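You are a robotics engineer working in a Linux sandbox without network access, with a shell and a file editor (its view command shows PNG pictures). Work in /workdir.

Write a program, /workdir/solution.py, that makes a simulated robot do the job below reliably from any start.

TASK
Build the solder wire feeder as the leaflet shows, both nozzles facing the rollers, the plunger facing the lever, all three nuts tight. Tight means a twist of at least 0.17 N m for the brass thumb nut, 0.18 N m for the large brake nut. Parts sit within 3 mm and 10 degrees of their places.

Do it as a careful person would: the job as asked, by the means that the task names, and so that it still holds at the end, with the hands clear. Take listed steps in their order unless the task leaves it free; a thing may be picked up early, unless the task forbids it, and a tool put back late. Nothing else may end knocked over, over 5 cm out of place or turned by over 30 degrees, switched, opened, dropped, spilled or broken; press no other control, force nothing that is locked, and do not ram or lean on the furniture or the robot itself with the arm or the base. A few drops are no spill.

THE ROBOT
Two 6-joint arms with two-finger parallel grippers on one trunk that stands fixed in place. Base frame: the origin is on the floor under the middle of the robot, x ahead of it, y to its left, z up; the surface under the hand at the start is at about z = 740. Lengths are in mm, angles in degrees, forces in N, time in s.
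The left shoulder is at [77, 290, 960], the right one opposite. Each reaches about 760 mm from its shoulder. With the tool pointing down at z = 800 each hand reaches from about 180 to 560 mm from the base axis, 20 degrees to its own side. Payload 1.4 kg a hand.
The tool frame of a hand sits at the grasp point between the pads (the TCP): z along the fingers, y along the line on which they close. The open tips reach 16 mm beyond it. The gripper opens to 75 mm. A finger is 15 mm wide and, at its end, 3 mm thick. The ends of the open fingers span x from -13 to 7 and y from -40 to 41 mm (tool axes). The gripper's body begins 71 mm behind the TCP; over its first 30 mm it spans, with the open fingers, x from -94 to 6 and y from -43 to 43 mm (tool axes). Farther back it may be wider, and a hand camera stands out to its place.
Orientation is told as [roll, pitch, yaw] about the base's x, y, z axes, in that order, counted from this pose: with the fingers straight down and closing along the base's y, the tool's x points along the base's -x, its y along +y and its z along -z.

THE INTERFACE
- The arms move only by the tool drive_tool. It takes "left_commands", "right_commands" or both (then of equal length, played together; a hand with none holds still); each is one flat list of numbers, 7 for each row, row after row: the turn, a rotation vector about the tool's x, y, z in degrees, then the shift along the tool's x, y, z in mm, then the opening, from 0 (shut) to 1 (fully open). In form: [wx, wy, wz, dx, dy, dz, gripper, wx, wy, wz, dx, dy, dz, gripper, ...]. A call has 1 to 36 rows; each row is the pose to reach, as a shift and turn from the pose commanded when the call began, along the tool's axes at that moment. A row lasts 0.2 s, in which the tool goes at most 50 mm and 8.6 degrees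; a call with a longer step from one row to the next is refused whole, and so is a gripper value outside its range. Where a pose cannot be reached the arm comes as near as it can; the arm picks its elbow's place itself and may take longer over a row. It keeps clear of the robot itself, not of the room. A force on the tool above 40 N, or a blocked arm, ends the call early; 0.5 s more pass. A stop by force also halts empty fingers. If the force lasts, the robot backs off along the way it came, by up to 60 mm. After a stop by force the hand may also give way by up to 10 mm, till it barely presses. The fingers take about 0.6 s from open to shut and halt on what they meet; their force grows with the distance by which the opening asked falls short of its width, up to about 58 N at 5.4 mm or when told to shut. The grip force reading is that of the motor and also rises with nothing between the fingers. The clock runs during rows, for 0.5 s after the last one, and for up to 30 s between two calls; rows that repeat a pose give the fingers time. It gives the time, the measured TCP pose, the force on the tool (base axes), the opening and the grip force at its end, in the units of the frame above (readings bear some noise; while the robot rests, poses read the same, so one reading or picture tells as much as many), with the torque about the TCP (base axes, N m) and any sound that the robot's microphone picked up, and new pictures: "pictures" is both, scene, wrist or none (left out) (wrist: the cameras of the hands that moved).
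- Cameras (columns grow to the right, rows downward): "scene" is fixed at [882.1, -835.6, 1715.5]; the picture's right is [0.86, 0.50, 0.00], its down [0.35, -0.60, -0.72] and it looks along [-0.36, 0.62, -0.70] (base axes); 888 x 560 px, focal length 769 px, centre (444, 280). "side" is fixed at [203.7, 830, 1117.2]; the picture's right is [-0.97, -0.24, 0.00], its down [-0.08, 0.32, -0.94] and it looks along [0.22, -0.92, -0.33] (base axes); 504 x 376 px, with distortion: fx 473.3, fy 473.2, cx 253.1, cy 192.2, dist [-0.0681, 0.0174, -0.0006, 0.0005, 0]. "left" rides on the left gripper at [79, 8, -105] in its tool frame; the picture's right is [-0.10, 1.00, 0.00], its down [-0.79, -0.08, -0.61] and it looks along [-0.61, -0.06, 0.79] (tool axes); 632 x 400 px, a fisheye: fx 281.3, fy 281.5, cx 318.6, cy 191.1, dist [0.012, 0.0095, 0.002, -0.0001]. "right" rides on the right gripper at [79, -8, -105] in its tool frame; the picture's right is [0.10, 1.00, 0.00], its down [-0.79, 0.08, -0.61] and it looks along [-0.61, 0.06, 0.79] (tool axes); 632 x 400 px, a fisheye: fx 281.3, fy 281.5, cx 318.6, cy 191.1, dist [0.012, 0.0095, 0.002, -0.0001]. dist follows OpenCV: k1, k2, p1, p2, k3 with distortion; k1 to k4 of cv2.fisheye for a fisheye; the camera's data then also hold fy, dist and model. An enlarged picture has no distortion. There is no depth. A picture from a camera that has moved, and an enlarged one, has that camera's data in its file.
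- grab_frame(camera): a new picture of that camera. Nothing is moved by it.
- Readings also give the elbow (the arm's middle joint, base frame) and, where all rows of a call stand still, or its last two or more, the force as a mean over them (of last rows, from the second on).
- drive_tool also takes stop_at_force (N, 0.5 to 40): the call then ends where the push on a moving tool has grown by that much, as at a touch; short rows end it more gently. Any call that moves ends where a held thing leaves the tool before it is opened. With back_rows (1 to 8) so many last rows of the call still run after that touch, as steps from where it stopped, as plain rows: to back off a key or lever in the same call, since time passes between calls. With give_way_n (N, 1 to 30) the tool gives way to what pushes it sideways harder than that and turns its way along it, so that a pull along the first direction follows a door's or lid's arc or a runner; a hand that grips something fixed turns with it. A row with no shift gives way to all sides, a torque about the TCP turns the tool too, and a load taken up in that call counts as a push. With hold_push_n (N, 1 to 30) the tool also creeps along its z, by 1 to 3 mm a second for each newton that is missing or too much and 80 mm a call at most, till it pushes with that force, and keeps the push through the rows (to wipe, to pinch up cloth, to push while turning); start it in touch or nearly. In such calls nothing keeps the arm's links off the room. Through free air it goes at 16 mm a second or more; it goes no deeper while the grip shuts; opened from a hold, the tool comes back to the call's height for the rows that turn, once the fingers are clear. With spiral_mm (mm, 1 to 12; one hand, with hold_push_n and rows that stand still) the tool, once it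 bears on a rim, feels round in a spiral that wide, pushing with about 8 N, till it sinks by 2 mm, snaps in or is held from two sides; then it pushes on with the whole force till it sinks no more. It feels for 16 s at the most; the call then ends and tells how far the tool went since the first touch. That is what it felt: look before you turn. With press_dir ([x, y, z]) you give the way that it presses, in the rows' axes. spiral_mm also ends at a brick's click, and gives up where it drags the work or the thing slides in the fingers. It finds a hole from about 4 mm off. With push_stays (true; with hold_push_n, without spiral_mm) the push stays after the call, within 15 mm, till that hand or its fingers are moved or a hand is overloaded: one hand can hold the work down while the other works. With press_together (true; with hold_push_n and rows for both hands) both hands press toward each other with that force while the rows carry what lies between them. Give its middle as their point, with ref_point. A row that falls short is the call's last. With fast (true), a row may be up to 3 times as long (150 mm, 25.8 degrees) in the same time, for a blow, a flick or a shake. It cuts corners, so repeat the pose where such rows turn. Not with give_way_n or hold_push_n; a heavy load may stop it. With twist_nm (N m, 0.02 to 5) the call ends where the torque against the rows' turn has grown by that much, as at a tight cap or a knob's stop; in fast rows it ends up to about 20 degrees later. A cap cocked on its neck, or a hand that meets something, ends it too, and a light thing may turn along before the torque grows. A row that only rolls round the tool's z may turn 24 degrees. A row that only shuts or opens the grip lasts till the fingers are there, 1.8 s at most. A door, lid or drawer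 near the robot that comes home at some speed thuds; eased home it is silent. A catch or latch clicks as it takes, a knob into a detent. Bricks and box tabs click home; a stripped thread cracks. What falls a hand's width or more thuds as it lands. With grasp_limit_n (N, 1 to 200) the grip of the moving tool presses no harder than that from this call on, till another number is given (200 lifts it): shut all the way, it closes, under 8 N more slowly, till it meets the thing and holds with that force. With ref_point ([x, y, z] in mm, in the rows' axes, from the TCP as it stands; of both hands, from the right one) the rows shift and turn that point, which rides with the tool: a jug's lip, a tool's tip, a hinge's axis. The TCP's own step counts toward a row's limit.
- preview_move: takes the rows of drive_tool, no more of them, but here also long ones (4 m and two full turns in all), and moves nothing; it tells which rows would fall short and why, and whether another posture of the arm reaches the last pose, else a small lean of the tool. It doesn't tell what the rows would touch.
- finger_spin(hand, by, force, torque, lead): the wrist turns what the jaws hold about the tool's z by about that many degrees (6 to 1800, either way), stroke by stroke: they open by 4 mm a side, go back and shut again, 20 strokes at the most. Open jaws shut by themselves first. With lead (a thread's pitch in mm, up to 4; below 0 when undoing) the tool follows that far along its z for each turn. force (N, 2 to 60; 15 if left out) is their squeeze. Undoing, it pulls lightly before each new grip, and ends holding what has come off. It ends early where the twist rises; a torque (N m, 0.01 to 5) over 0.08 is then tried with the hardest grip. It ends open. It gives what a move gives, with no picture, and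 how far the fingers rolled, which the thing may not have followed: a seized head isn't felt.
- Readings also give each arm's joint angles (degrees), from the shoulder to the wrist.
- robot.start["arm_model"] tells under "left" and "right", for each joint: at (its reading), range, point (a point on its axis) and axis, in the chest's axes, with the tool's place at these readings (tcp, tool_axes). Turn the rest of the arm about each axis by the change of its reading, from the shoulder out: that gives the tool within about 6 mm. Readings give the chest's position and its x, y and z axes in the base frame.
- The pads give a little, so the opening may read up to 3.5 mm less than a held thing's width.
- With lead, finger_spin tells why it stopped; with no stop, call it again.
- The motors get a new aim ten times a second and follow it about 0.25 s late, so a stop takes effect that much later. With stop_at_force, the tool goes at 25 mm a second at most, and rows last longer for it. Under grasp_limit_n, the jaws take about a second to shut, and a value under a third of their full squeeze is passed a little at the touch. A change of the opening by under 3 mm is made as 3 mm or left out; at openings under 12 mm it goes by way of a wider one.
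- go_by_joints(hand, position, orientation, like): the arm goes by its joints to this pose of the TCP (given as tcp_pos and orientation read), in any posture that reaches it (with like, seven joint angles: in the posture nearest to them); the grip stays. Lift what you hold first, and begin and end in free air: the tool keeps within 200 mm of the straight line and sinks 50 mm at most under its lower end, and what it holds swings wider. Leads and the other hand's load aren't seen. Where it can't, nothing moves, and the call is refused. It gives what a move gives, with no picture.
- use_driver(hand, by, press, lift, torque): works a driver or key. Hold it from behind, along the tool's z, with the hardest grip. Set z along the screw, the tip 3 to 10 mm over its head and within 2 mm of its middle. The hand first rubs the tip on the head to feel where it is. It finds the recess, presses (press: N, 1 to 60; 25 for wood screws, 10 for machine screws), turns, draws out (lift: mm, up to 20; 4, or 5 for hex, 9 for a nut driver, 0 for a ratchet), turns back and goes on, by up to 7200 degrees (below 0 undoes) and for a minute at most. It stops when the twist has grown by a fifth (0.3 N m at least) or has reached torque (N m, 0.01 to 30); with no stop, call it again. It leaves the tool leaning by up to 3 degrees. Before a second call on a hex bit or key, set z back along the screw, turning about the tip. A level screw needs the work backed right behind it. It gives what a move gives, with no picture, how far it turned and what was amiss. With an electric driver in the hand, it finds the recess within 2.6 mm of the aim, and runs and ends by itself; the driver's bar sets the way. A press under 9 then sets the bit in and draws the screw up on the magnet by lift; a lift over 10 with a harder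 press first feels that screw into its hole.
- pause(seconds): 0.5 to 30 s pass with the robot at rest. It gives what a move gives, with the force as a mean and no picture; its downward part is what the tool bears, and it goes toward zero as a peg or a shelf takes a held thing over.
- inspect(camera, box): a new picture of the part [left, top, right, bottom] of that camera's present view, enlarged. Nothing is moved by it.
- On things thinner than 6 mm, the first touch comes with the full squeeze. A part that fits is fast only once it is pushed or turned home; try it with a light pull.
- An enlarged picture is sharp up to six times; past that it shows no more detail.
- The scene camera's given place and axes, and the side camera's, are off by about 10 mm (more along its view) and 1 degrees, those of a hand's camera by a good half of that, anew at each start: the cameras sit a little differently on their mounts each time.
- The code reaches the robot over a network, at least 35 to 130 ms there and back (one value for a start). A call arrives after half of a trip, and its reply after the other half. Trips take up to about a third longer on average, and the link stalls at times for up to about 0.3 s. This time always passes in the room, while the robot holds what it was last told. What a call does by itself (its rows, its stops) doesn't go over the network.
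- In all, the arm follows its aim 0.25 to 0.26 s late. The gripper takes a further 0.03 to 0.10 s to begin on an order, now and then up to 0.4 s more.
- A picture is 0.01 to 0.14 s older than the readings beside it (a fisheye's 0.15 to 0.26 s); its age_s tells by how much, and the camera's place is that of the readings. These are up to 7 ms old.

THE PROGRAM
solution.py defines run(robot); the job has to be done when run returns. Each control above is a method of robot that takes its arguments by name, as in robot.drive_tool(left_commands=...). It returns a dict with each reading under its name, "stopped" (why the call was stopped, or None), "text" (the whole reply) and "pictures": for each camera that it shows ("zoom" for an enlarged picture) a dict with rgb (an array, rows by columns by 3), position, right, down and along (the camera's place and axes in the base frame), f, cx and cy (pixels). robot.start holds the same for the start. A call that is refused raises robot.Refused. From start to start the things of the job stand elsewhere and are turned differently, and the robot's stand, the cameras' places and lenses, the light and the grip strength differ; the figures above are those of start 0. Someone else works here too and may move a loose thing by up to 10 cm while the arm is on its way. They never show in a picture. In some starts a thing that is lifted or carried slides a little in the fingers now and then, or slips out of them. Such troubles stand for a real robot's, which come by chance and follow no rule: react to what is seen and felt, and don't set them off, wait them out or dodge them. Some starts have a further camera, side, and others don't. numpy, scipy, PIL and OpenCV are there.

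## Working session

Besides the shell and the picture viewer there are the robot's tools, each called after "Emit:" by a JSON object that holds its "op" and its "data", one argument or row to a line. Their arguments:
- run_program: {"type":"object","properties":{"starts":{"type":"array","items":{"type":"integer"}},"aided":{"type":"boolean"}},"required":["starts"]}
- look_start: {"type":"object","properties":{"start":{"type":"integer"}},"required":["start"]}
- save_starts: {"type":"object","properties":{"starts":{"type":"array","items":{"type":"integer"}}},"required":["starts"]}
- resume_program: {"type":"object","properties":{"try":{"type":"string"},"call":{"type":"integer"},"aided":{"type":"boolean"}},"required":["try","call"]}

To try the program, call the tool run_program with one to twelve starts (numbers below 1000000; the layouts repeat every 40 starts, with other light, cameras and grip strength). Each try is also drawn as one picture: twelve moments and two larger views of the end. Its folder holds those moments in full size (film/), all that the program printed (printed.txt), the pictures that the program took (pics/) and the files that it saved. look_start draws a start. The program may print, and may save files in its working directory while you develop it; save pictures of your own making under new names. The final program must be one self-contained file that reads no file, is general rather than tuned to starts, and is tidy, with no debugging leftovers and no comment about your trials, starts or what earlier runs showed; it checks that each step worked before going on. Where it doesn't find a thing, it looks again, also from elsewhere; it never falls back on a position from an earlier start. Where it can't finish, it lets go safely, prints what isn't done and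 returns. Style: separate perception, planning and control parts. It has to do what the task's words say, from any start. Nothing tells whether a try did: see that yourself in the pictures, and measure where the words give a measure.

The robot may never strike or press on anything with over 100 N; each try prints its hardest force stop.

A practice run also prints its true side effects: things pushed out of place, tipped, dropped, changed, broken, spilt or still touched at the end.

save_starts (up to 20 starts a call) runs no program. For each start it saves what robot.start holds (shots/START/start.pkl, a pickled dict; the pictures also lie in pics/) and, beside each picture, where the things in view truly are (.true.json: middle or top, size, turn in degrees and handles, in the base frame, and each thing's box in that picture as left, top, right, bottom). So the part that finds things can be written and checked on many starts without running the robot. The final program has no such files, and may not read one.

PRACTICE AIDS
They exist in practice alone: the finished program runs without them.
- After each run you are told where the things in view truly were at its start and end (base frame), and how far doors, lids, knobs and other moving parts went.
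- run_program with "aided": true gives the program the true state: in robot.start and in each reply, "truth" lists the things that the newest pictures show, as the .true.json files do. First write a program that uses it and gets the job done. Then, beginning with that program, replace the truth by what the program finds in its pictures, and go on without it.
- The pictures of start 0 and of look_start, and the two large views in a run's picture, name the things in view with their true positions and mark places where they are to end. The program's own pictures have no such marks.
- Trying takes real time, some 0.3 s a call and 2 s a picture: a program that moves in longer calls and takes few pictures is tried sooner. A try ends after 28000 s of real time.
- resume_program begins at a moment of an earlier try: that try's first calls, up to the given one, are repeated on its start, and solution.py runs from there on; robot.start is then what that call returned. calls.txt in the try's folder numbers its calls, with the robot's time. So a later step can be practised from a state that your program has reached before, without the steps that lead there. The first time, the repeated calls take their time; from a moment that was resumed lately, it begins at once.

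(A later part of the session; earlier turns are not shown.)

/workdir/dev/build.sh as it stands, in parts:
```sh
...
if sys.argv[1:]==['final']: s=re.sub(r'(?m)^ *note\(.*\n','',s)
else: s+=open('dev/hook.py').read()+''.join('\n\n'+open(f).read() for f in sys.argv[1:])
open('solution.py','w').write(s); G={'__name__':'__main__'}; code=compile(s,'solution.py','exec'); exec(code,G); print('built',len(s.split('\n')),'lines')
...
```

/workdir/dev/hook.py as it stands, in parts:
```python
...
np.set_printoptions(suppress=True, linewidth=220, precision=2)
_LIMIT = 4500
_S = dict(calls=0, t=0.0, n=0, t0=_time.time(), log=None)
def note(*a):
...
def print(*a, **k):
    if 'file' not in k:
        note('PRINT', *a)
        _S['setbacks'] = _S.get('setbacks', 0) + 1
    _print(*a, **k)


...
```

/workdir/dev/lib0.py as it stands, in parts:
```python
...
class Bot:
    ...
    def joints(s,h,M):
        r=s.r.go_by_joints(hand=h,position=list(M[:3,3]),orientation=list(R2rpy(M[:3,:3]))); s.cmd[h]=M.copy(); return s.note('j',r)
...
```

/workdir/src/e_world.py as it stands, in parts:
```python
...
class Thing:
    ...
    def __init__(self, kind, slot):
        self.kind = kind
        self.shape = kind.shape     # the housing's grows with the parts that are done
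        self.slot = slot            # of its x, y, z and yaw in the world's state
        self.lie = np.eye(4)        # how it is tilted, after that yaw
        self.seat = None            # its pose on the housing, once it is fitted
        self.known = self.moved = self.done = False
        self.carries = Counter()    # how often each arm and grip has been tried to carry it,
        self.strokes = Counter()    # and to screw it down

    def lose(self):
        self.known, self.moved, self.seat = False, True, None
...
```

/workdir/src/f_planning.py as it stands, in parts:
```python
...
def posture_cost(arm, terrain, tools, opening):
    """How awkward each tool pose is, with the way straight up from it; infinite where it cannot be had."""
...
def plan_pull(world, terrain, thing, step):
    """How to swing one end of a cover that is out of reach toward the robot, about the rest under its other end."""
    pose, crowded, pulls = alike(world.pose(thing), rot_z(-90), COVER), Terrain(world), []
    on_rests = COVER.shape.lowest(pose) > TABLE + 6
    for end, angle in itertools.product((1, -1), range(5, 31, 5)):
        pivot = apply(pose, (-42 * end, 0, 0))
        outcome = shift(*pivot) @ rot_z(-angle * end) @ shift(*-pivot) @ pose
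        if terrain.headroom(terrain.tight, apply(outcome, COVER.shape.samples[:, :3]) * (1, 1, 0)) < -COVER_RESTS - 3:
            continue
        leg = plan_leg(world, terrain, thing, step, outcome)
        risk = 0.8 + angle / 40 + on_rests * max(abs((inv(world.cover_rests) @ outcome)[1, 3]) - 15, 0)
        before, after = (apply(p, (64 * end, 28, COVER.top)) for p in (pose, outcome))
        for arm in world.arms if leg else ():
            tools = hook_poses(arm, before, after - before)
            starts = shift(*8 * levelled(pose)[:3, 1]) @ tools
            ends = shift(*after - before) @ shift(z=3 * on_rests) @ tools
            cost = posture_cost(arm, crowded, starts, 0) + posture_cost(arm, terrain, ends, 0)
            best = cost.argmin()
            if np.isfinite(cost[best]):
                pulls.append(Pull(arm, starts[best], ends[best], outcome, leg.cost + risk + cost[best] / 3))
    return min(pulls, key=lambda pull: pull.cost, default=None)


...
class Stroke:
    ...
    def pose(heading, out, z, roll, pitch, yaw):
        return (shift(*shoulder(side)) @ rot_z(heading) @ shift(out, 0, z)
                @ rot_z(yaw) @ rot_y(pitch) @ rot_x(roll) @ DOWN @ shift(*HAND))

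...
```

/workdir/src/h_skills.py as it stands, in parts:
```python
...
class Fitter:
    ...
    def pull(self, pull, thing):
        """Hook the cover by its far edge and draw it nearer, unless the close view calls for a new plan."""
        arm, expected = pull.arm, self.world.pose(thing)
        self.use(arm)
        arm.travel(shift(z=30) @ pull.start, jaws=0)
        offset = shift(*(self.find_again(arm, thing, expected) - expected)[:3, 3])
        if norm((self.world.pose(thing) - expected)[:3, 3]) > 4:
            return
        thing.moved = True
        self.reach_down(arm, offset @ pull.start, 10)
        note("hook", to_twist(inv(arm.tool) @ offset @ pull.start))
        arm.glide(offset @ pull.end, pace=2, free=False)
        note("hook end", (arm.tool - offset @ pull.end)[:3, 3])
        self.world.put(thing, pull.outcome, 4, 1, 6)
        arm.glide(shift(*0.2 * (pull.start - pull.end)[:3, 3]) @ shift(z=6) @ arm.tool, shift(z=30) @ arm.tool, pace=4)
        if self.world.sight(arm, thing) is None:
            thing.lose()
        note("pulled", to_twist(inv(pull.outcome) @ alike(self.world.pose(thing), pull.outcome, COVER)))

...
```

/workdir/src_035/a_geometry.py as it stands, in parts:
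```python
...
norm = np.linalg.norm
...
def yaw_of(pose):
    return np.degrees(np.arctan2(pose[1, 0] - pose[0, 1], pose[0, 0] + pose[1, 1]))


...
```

```bash
cd /workdir; grep -h PRINT runs/037_start{402,423,438}/log.txt | cut -c1-200; awk '/step 8/{f=1} f' runs/037_start401/log.txt | grep " leg " | sed -E 's/.*cost([0-9.]+) .*\] (left|right) (.*)/\1 \2 \3/' | tr '\n' ';'; echo; awk '/step 14/{f=1} f' runs/037_start421/log.txt | grep -v "fit#" | cut -c1-150 | head -60; for s in 402 407 416 421 423 438; do echo == $s; awk '/step 8/{f=1} /step 9/{f=0} f' runs/037_start$s/log.txt | grep -E " leg |pulled|INSERTED" | sed -E 's/ q\[.*\]->\[[^]]*\]//' | cut -c1-150; done
```

```text
[113 195s 471r] PRINT Setback: the spring block is not where it was.
[108 202s 497r] PRINT Setback: the spring block is not where it was.
[356 636s 1848r] PRINT Setback: the brass nut is not where it was.
[758 1440s 4495r] PRINT The feeder is built and its three nuts are tight.
6.05 right 5.07;5.91 left 5.62;6.03 right 5.15;5.90 left 5.86;6.02 right 5.11;5.90 left 5.60;6.03 right 5.05;5.91 left 5.64;6.02 right 5.12;5.90 left 5.63;6.03 right 5.07;5.91 left 5.68;6.02 right 5.08;5.89 left 5.60;6.03 right 5.07;5.91 left 5.66;6.03 right 5.08;5.91 left 5.90;6.01 left 5.67;5.48 right 5.11;
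[584 1044s 3039r] ===== step 14 brake nut checkpoint 584
[584 1044s 3039r] leg left w34 tilt30 tip[0. 0. 7.] final=True cost2.37 to[552.  24. 825.] q[-15.  26. 132.  -6.  87.  -5.]->[31. 53. 61. 38. 91.  3.]
[589 1056s 3064r] reached [ 0.02  0.72 -0.42  0.13  0.19 -0.26]
[590 1056s 3067r] seen [-0.18 -0.06 -0.85  0.13  0.19 -0.25]
[591 1058s 3073r] closed [-0.18 -0.06 -0.85  0.13  0.19 -0.25] 32.40 [-2.2 -0.1  2.7]
[593 1060s 3082r] grasp [-0.19  0.01  0.94  0.38  0.37  0.15]
[596 1066s 3110r] seat [-2.39 -0.34 28.09  0.08  0.28 -0.15] slide [-0.42 -0.14 -0.94 -0.4   0.36  0.06]
[599 1069s 3122r] seat [ 2.67 -0.26 12.97  0.2  -0.39  0.18] slide [-0.39 -0.12 -0.98 -0.41  0.36  0.06]
[601 1072s 3143r] plunge [-0.9   0.28 -2.41 -0.01  0.12  0.16] [ 0.9 -2.1 10.2]
[603 1072s 3153r] seat [-1.22  0.04  7.97 -0.3  -0.03  0.15] slide [-0.33 -0.15 -0.95 -0.39  0.39  0.06]
[603 1072s 3153r] CONTACT brake nut 1.22 -1.43
[606 1076s 3184r] seat [ -0.77   0.63   7.62  -0.14   0.05 -49.  ] slide [-0.31 -0.16 -0.94 -0.4   0.39  0.06]
[606 1076s 3184r] STARTED brake nut 50 0.99 -1.78
[606 1076s 3184r] INSERTED brake nut 1
[611 1082s 3209r] seated [ 0.4  -0.51  7.7   0.15  0.07  0.  ] eye [  54.15 -116.56  110.54]
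[611 1082s 3209r] stroke left 100 38.00
[617 1099s 3283r] turned 98.94 7.70 False [-0.01  0.14  0.09] 32.80 [ 0.52 -3.11 -0.54]
[621 1115s 3364r] turned 99.31 7.36 False [0.04 0.03 0.04] 33.10 [-0.18 -2.86  1.53]
[625 1132s 3431r] turned 99.07 7.01 False [ 0.04 -0.01  0.1 ] 32.40 [-0.51  0.45 -2.72]
[629 1147s 3484r] turned 99.12 6.67 False [0.02 0.11 0.06] 32.80 [-0.12 -1.13 -0.85]
[633 1164s 3542r] turned 99.49 6.33 False [0.1  0.01 0.07] 33.10 [-0.16 -1.24 -1.14]
[637 1180s 3599r] turned 98.89 5.98 False [0.18 0.11 0.12] 32.40 [-0.2  -1.13 -1.84]
[641 1198s 3697r] turned 99.26 5.64 False [0.05 0.03 0.08] 32.80 [-0.43 -1.15 -1.02]
[645 1214s 3774r] turned 99.25 5.29 False [-0.02  0.01  0.03] 33.10 [-0.33 -0.84 -1.2 ]
[649 1230s 3860r] turned 99.38 4.95 False [-0.07 -0.06  0.07] 32.40 [-0.13 -1.35 -1.36]
[653 1247s 3955r] turned 99.58 4.60 False [0.01 0.03 0.11] 32.40 [-0.41 -1.03 -2.08]
[657 1262s 4039r] turned 98.98 4.26 False [0.05 0.19 0.05] 33.10 [-0.4  -0.94 -0.85]
[661 1277s 4112r] turned 99.19 3.91 False [0.05 0.2  0.09] 32.80 [-0.12 -1.84 -1.18]
[665 1294s 4206r] turned 99.07 3.57 False [0.13 0.   0.07] 32.40 [-0.3  -0.75 -1.47]
[669 1309s 4282r] turned 98.75 3.23 False [0.01 0.12 0.09] 32.80 [-0.39 -1.13 -0.58]
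[673 1326s 4346r] turned 99.32 2.88 False [0.01 0.2  0.07] 32.80 [-0.44 -0.85 -1.78]
[677 1342s 4412r] turned 99.43 2.54 False [0.04 0.18 0.09] 32.40 [-0.47 -1.15 -1.72]
[681 1358s 4482r] turned 99.24 2.19 False [0.11 0.   0.05] 32.80 [-0.01 -1.04 -1.01]
[686 1366s 4505r] Traceback (most recent call last):
  File "solution.py", line 2033, in run
    fitter.fit(step)
    ~~~~~~~~~~^^^^^^
  File "solution.py", line 2157, in _fit_step
    return _fit(self, step)
  File "solution.py", line 2017, in fit
    self.persist(lambda: self.advance(thing, step), 20)
    ~~~~~~~~~~~~^^^^^^^^^^^^^^^^^^^^^^^^^^^^^^^^^^^^^^^
  File "solution.py", line 2008, in persist
    done, self.interrupted = action(), False
                             ~~~~~~^^
  File "solution.py", line 2017, in <lambda>
    self.persist(lambda: self.advance(thing, step), 20)
                         ~~~~~~~~~~~~^^^^^^^^^^^^^
  File "solution.py", line 1984, in advance
    self.fasten(thing, step)
    ~~~~~~~~~~~^^^^^^^^^^^^^
  File "solution.py", line 1973, in fasten
    self.screw_down(stroke, thing, step)
    ~~~~~~~~~~~~~~~^^^^^^^^^^^^^^^^^^^^^
  File "solution.py", line 1932, in screw_down
    snug = self.turn(arm, pose, tool, 0, stroke.span, 21, free=False, rest=0, twist_nm=SNUG)
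  File "solution.py", line 1901, in turn
    return arm.follow(arm.joints_for(pose @ rot_z(-angles) @ tool), fast=pace > 8, **options)
           ~~~~~~~~~~^^^^^^^^^^^^^^^^^^^^^^^^^^^^^^^^^^^^^^^^^^^^^^^^^^^^^^^^^^^^^^^^^^^^^^^^
  File "solution.py", line 1533, in follow
== 402
[307 490s 1513r] leg None right 5.72
[318 544s 1593r] pulled [-4.22 13.58 -1.34  0.    0.   -4.47]
[318 544s 1707r] leg right w56 tilt38 tip[-68.   0.  -2.] final=True cost4.32 to[526.   1. 801.] right 4.40
[343 610s 1836r] INSERTED cover 1
== 407
[344 574s 1599r] leg None left 8.36
[354 636s 1682r] pulled [ 6.03 10.93  1.11  0.    0.   10.72]
[354 636s 1734r] leg left w56 tilt46 tip[-68.   0.  -1.] final=True cost4.24 to[536.  57. 801.] left 4.57
[376 696s 1872r] INSERTED cover 1
== 416
[296 470s 1429r] leg None left 5.24
[307 531s 1514r] pulled [ 3.47  1.39  0.28  0.    0.   -0.51]
[307 531s 1559r] leg left w56 tilt38 tip[-68.   0.  -2.] final=True cost3.59 to[409. -13. 802.] left 5.18
[330 596s 1695r] INSERTED cover 1
== 421
[291 476s 1347r] leg None left 5.18
[302 524s 1412r] pulled [ 3.87  3.41 -0.67  0.    0.    0.59]
[302 524s 1482r] leg left w56 tilt38 tip[-68.   0.  -2.] final=True cost3.67 to[433.  76. 801.] left 4.38
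[325 583s 1629r] INSERTED cover 1
== 423
[295 496s 1474r] leg None right 4.68
[297 532s 1636r] leg None right 4.90
[304 580s 1696r] pulled [ -5.58  18.09   0.3    0.     0.   -15.02]
[304 580s 1712r] leg right w56 tilt31 tip[-68.   0.  -2.] final=True cost3.29 to[481. -88. 801.] right 3.93
[325 625s 1805r] INSERTED cover 1
== 438
[317 498s 1564r] leg None right 6.49
[324 549s 1629r] pulled [-2.1   1.94  1.04  0.    0.   -1.45]
[324 549s 1664r] leg right w56 tilt46 tip[-68.   0.  -1.] final=True cost4.49 to[ 421. -179.  801.] right 4.64
[348 616s 1798r] INSERTED cover 1
```

```bash
cd /workdir; python3 - <<'EOF'
def sub(p,a,b):
    s=open(p).read(); assert s.count(a)==1,a
    open(p,'w').write(s.replace(a,b))
sub('src/e_world.py','''        self.strokes = Counter()    # and to screw it down
''','''        self.strokes = Counter()    # and to screw it down
        self.pulls = Counter()      # how often each arm has set out to draw it nearer
''')
sub('src/f_planning.py','''            cost = posture_cost(arm, crowded, starts, 0) + posture_cost(arm, terrain, ends, 0)
''','''            cost = posture_cost(arm, crowded, starts, 0) + posture_cost(arm, terrain, ends, 0) + thing.pulls[arm]
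''')
sub('src/h_skills.py','''draw it nearer, unless the close view calls for a new plan."""
        arm, expected = pull.arm, self.world.pose(thing)
''','''draw it nearer. An arm's first close view may call for a new plan."""
        arm, expected = pull.arm, self.world.pose(thing)
        thing.pulls[arm] += 1
''')
sub('src/h_skills.py','''        if norm((self.world.pose(thing) - expected)[:3, 3]) > 4:
''','''        note("close view", offset[:3, 3], self.world.pose(thing)[:3, 3], yaw_of(self.world.pose(thing)), arm.joints.round())
        if thing.pulls[arm] == 1 and norm((self.world.pose(thing) - expected)[:3, 3]) > 4:
''')
sub('dev/hook.py','_LIMIT = 4500','_LIMIT = 9000')
EOF
cat dev/x5.py; sed -n '/^def _load/,$p' dev/hook.py
```

```text
def experiment(robot):
    f = _load(robot, '/workdir/runs/032_start275/ck429.pkl')
    old, state = f.misplacement, dict(n=0, s=0)
    def mis(leg, step):
        if leg.arm.held.seat is not None and state['n'] == 0:
            state['n'] = 1
            f.world.housing.lose()
            raise Setback('forced')
        return old(leg, step)
    f.misplacement = mis
    seated = f.world.sight_seated
    def sight_seated(*a):
        state['s'] += 1
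        seen = seated(*a)
        return shift(z=3.2) @ seen if state['s'] in (1, 4) and seen is not None else seen
    f.world.sight_seated = sight_seated
    f.fit(LEAFLET[10])
    f.persist(f.withdraw, 4)
def _load(robot, path):
    d = _pickle.load(open(path, 'rb'))
    robot.start = dict(robot.start, pictures={a['name']: a['lens'] for a in d['arms']})
    for a in d['arms']:
        n = a['name']
        for k, v in ((n + '_orientation', [0, 0, 0]), (n + '_tcp_pos', [300, 0, 900]), (n + '_opening', 0), (n + '_contact_force', [0] * 3), (n + '_ft_torque', [0] * 3), (n + '_finger_force', 0)):
            robot.start.setdefault(k, v)
    f = Fitter(robot)
    w = f.world
    w.state[:] = d['state']
    w.covariance, w.cover_rests, w.bare = d['cov'], d['rests'], d['bare']
    for t, v in zip(w.things, d['things']):
        vars(t).update(v)
    for t in w.parts:
        if t.done:
            w.finish(t)
    for a, v in zip(f.arms, d['arms']):
        vars(a).update(v)
        a.held = None if v['held'] is None else w.things[v['held']]
    f.parked = {a for a, p in zip(f.arms, d['parked']) if p}
    _S['calls'] = int(path.split('ck')[-1][:-4])
    return f


_fit = Fitter.fit


def _fit_step(self, step):
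    _save(self, f'step {LEAFLET.index(step)} {step.kind.name}')
    return _fit(self, step)


Fitter.fit = _fit_step
_run, _print = run, print


def print(*a, **k):
    if 'file' not in k:
        note('PRINT', *a)
        _S['setbacks'] = _S.get('setbacks', 0) + 1
    _print(*a, **k)


def run(robot):
    try:
        (experiment if 'experiment' in globals() else _run)(_Robot(robot))
    except Exception:
        note(_tb.format_exc())
        raise
    note('END')
```

```bash
cd /workdir; dev/build.sh; python3 - <<'EOF'
import glob,collections
c=collections.defaultdict(list)
for d in sorted(glob.glob('runs/0*_start*')):
    r,s=d[5:8],d.split('start')[1]
    if r in('029','032','034','035','037') and s.isdigit(): c[int(s)%40].append(int(s))
print({k:len(c[k]) for k in range(40)})
EOF
for d in runs/03[2457]_start*; do n=$(grep -c Setback $d/printed.txt); [ $n -gt 0 ] && echo "$d $n: $(grep Setback $d/printed.txt | head -2 | cut -c10-60 | tr '\n' ' ')"; done
```

```text
built 2181 lines
{0: 1, 1: 2, 2: 2, 3: 1, 4: 1, 5: 1, 6: 1, 7: 3, 8: 2, 9: 1, 10: 1, 11: 1, 12: 1, 13: 1, 14: 1, 15: 1, 16: 2, 17: 2, 18: 1, 19: 1, 20: 1, 21: 3, 22: 2, 23: 3, 24: 1, 25: 1, 26: 2, 27: 1, 28: 1, 29: 1, 30: 2, 31: 1, 32: 1, 33: 1, 34: 2, 35: 3, 36: 1, 37: 1, 38: 2, 39: 3}
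runs/032_start264 1: the brake nut is not where it was. 
runs/032_start265 1: the spacer sleeve is not where it was. 
runs/032_start266 1: the pinch roller is not where it was. 
runs/032_start272 1: the pinch lever does not lie as expected. 
runs/032_start274 1: the housing is not where it was. 
runs/032_start275 15: the brass nut does not sit right. the housing is not where it was. 
runs/032_start279 3: the spring block is not where it was. the cover has slipped. 
runs/032_start301 1: the spring block is not where it was. 
runs/032_start303 1: the cover does not lie as expected. 
runs/034_start321 3: the drive roller does not lie as expected. the spring block does not lie as expected. 
runs/034_start322 1: the wire guide is not where it was. 
runs/034_start333 1: the wire guide does not lie as expected. 
runs/034_start336 1: the drive roller did not come up in the fingers. 
runs/034_start337 1: the fingers have lost the brass nut. 
runs/034_start338 1: the wire guide has slipped. 
runs/035_start339 1: the cover did not come up in the fingers. 
runs/035_start340 1: the spring block is not where it was. 
runs/035_start349 1: the pinch lever is not where it was. 
runs/035_start350 5: the wire guide is not where it was. the wire guide is not where it was. 
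runs/035_start351 2: the drive roller does not lie as expected. the spring block does not lie as expected. 
runs/035_start353 1: the spacer sleeve is not where it was. 
runs/035_start355 9: the wire guide has slipped. the wire guide is not where it was. 
runs/037_start402 1: the spring block is not where it was. 
runs/037_start423 1: the spring block is not where it was. 
runs/037_start438 1: the brass nut is not where it was. 
```

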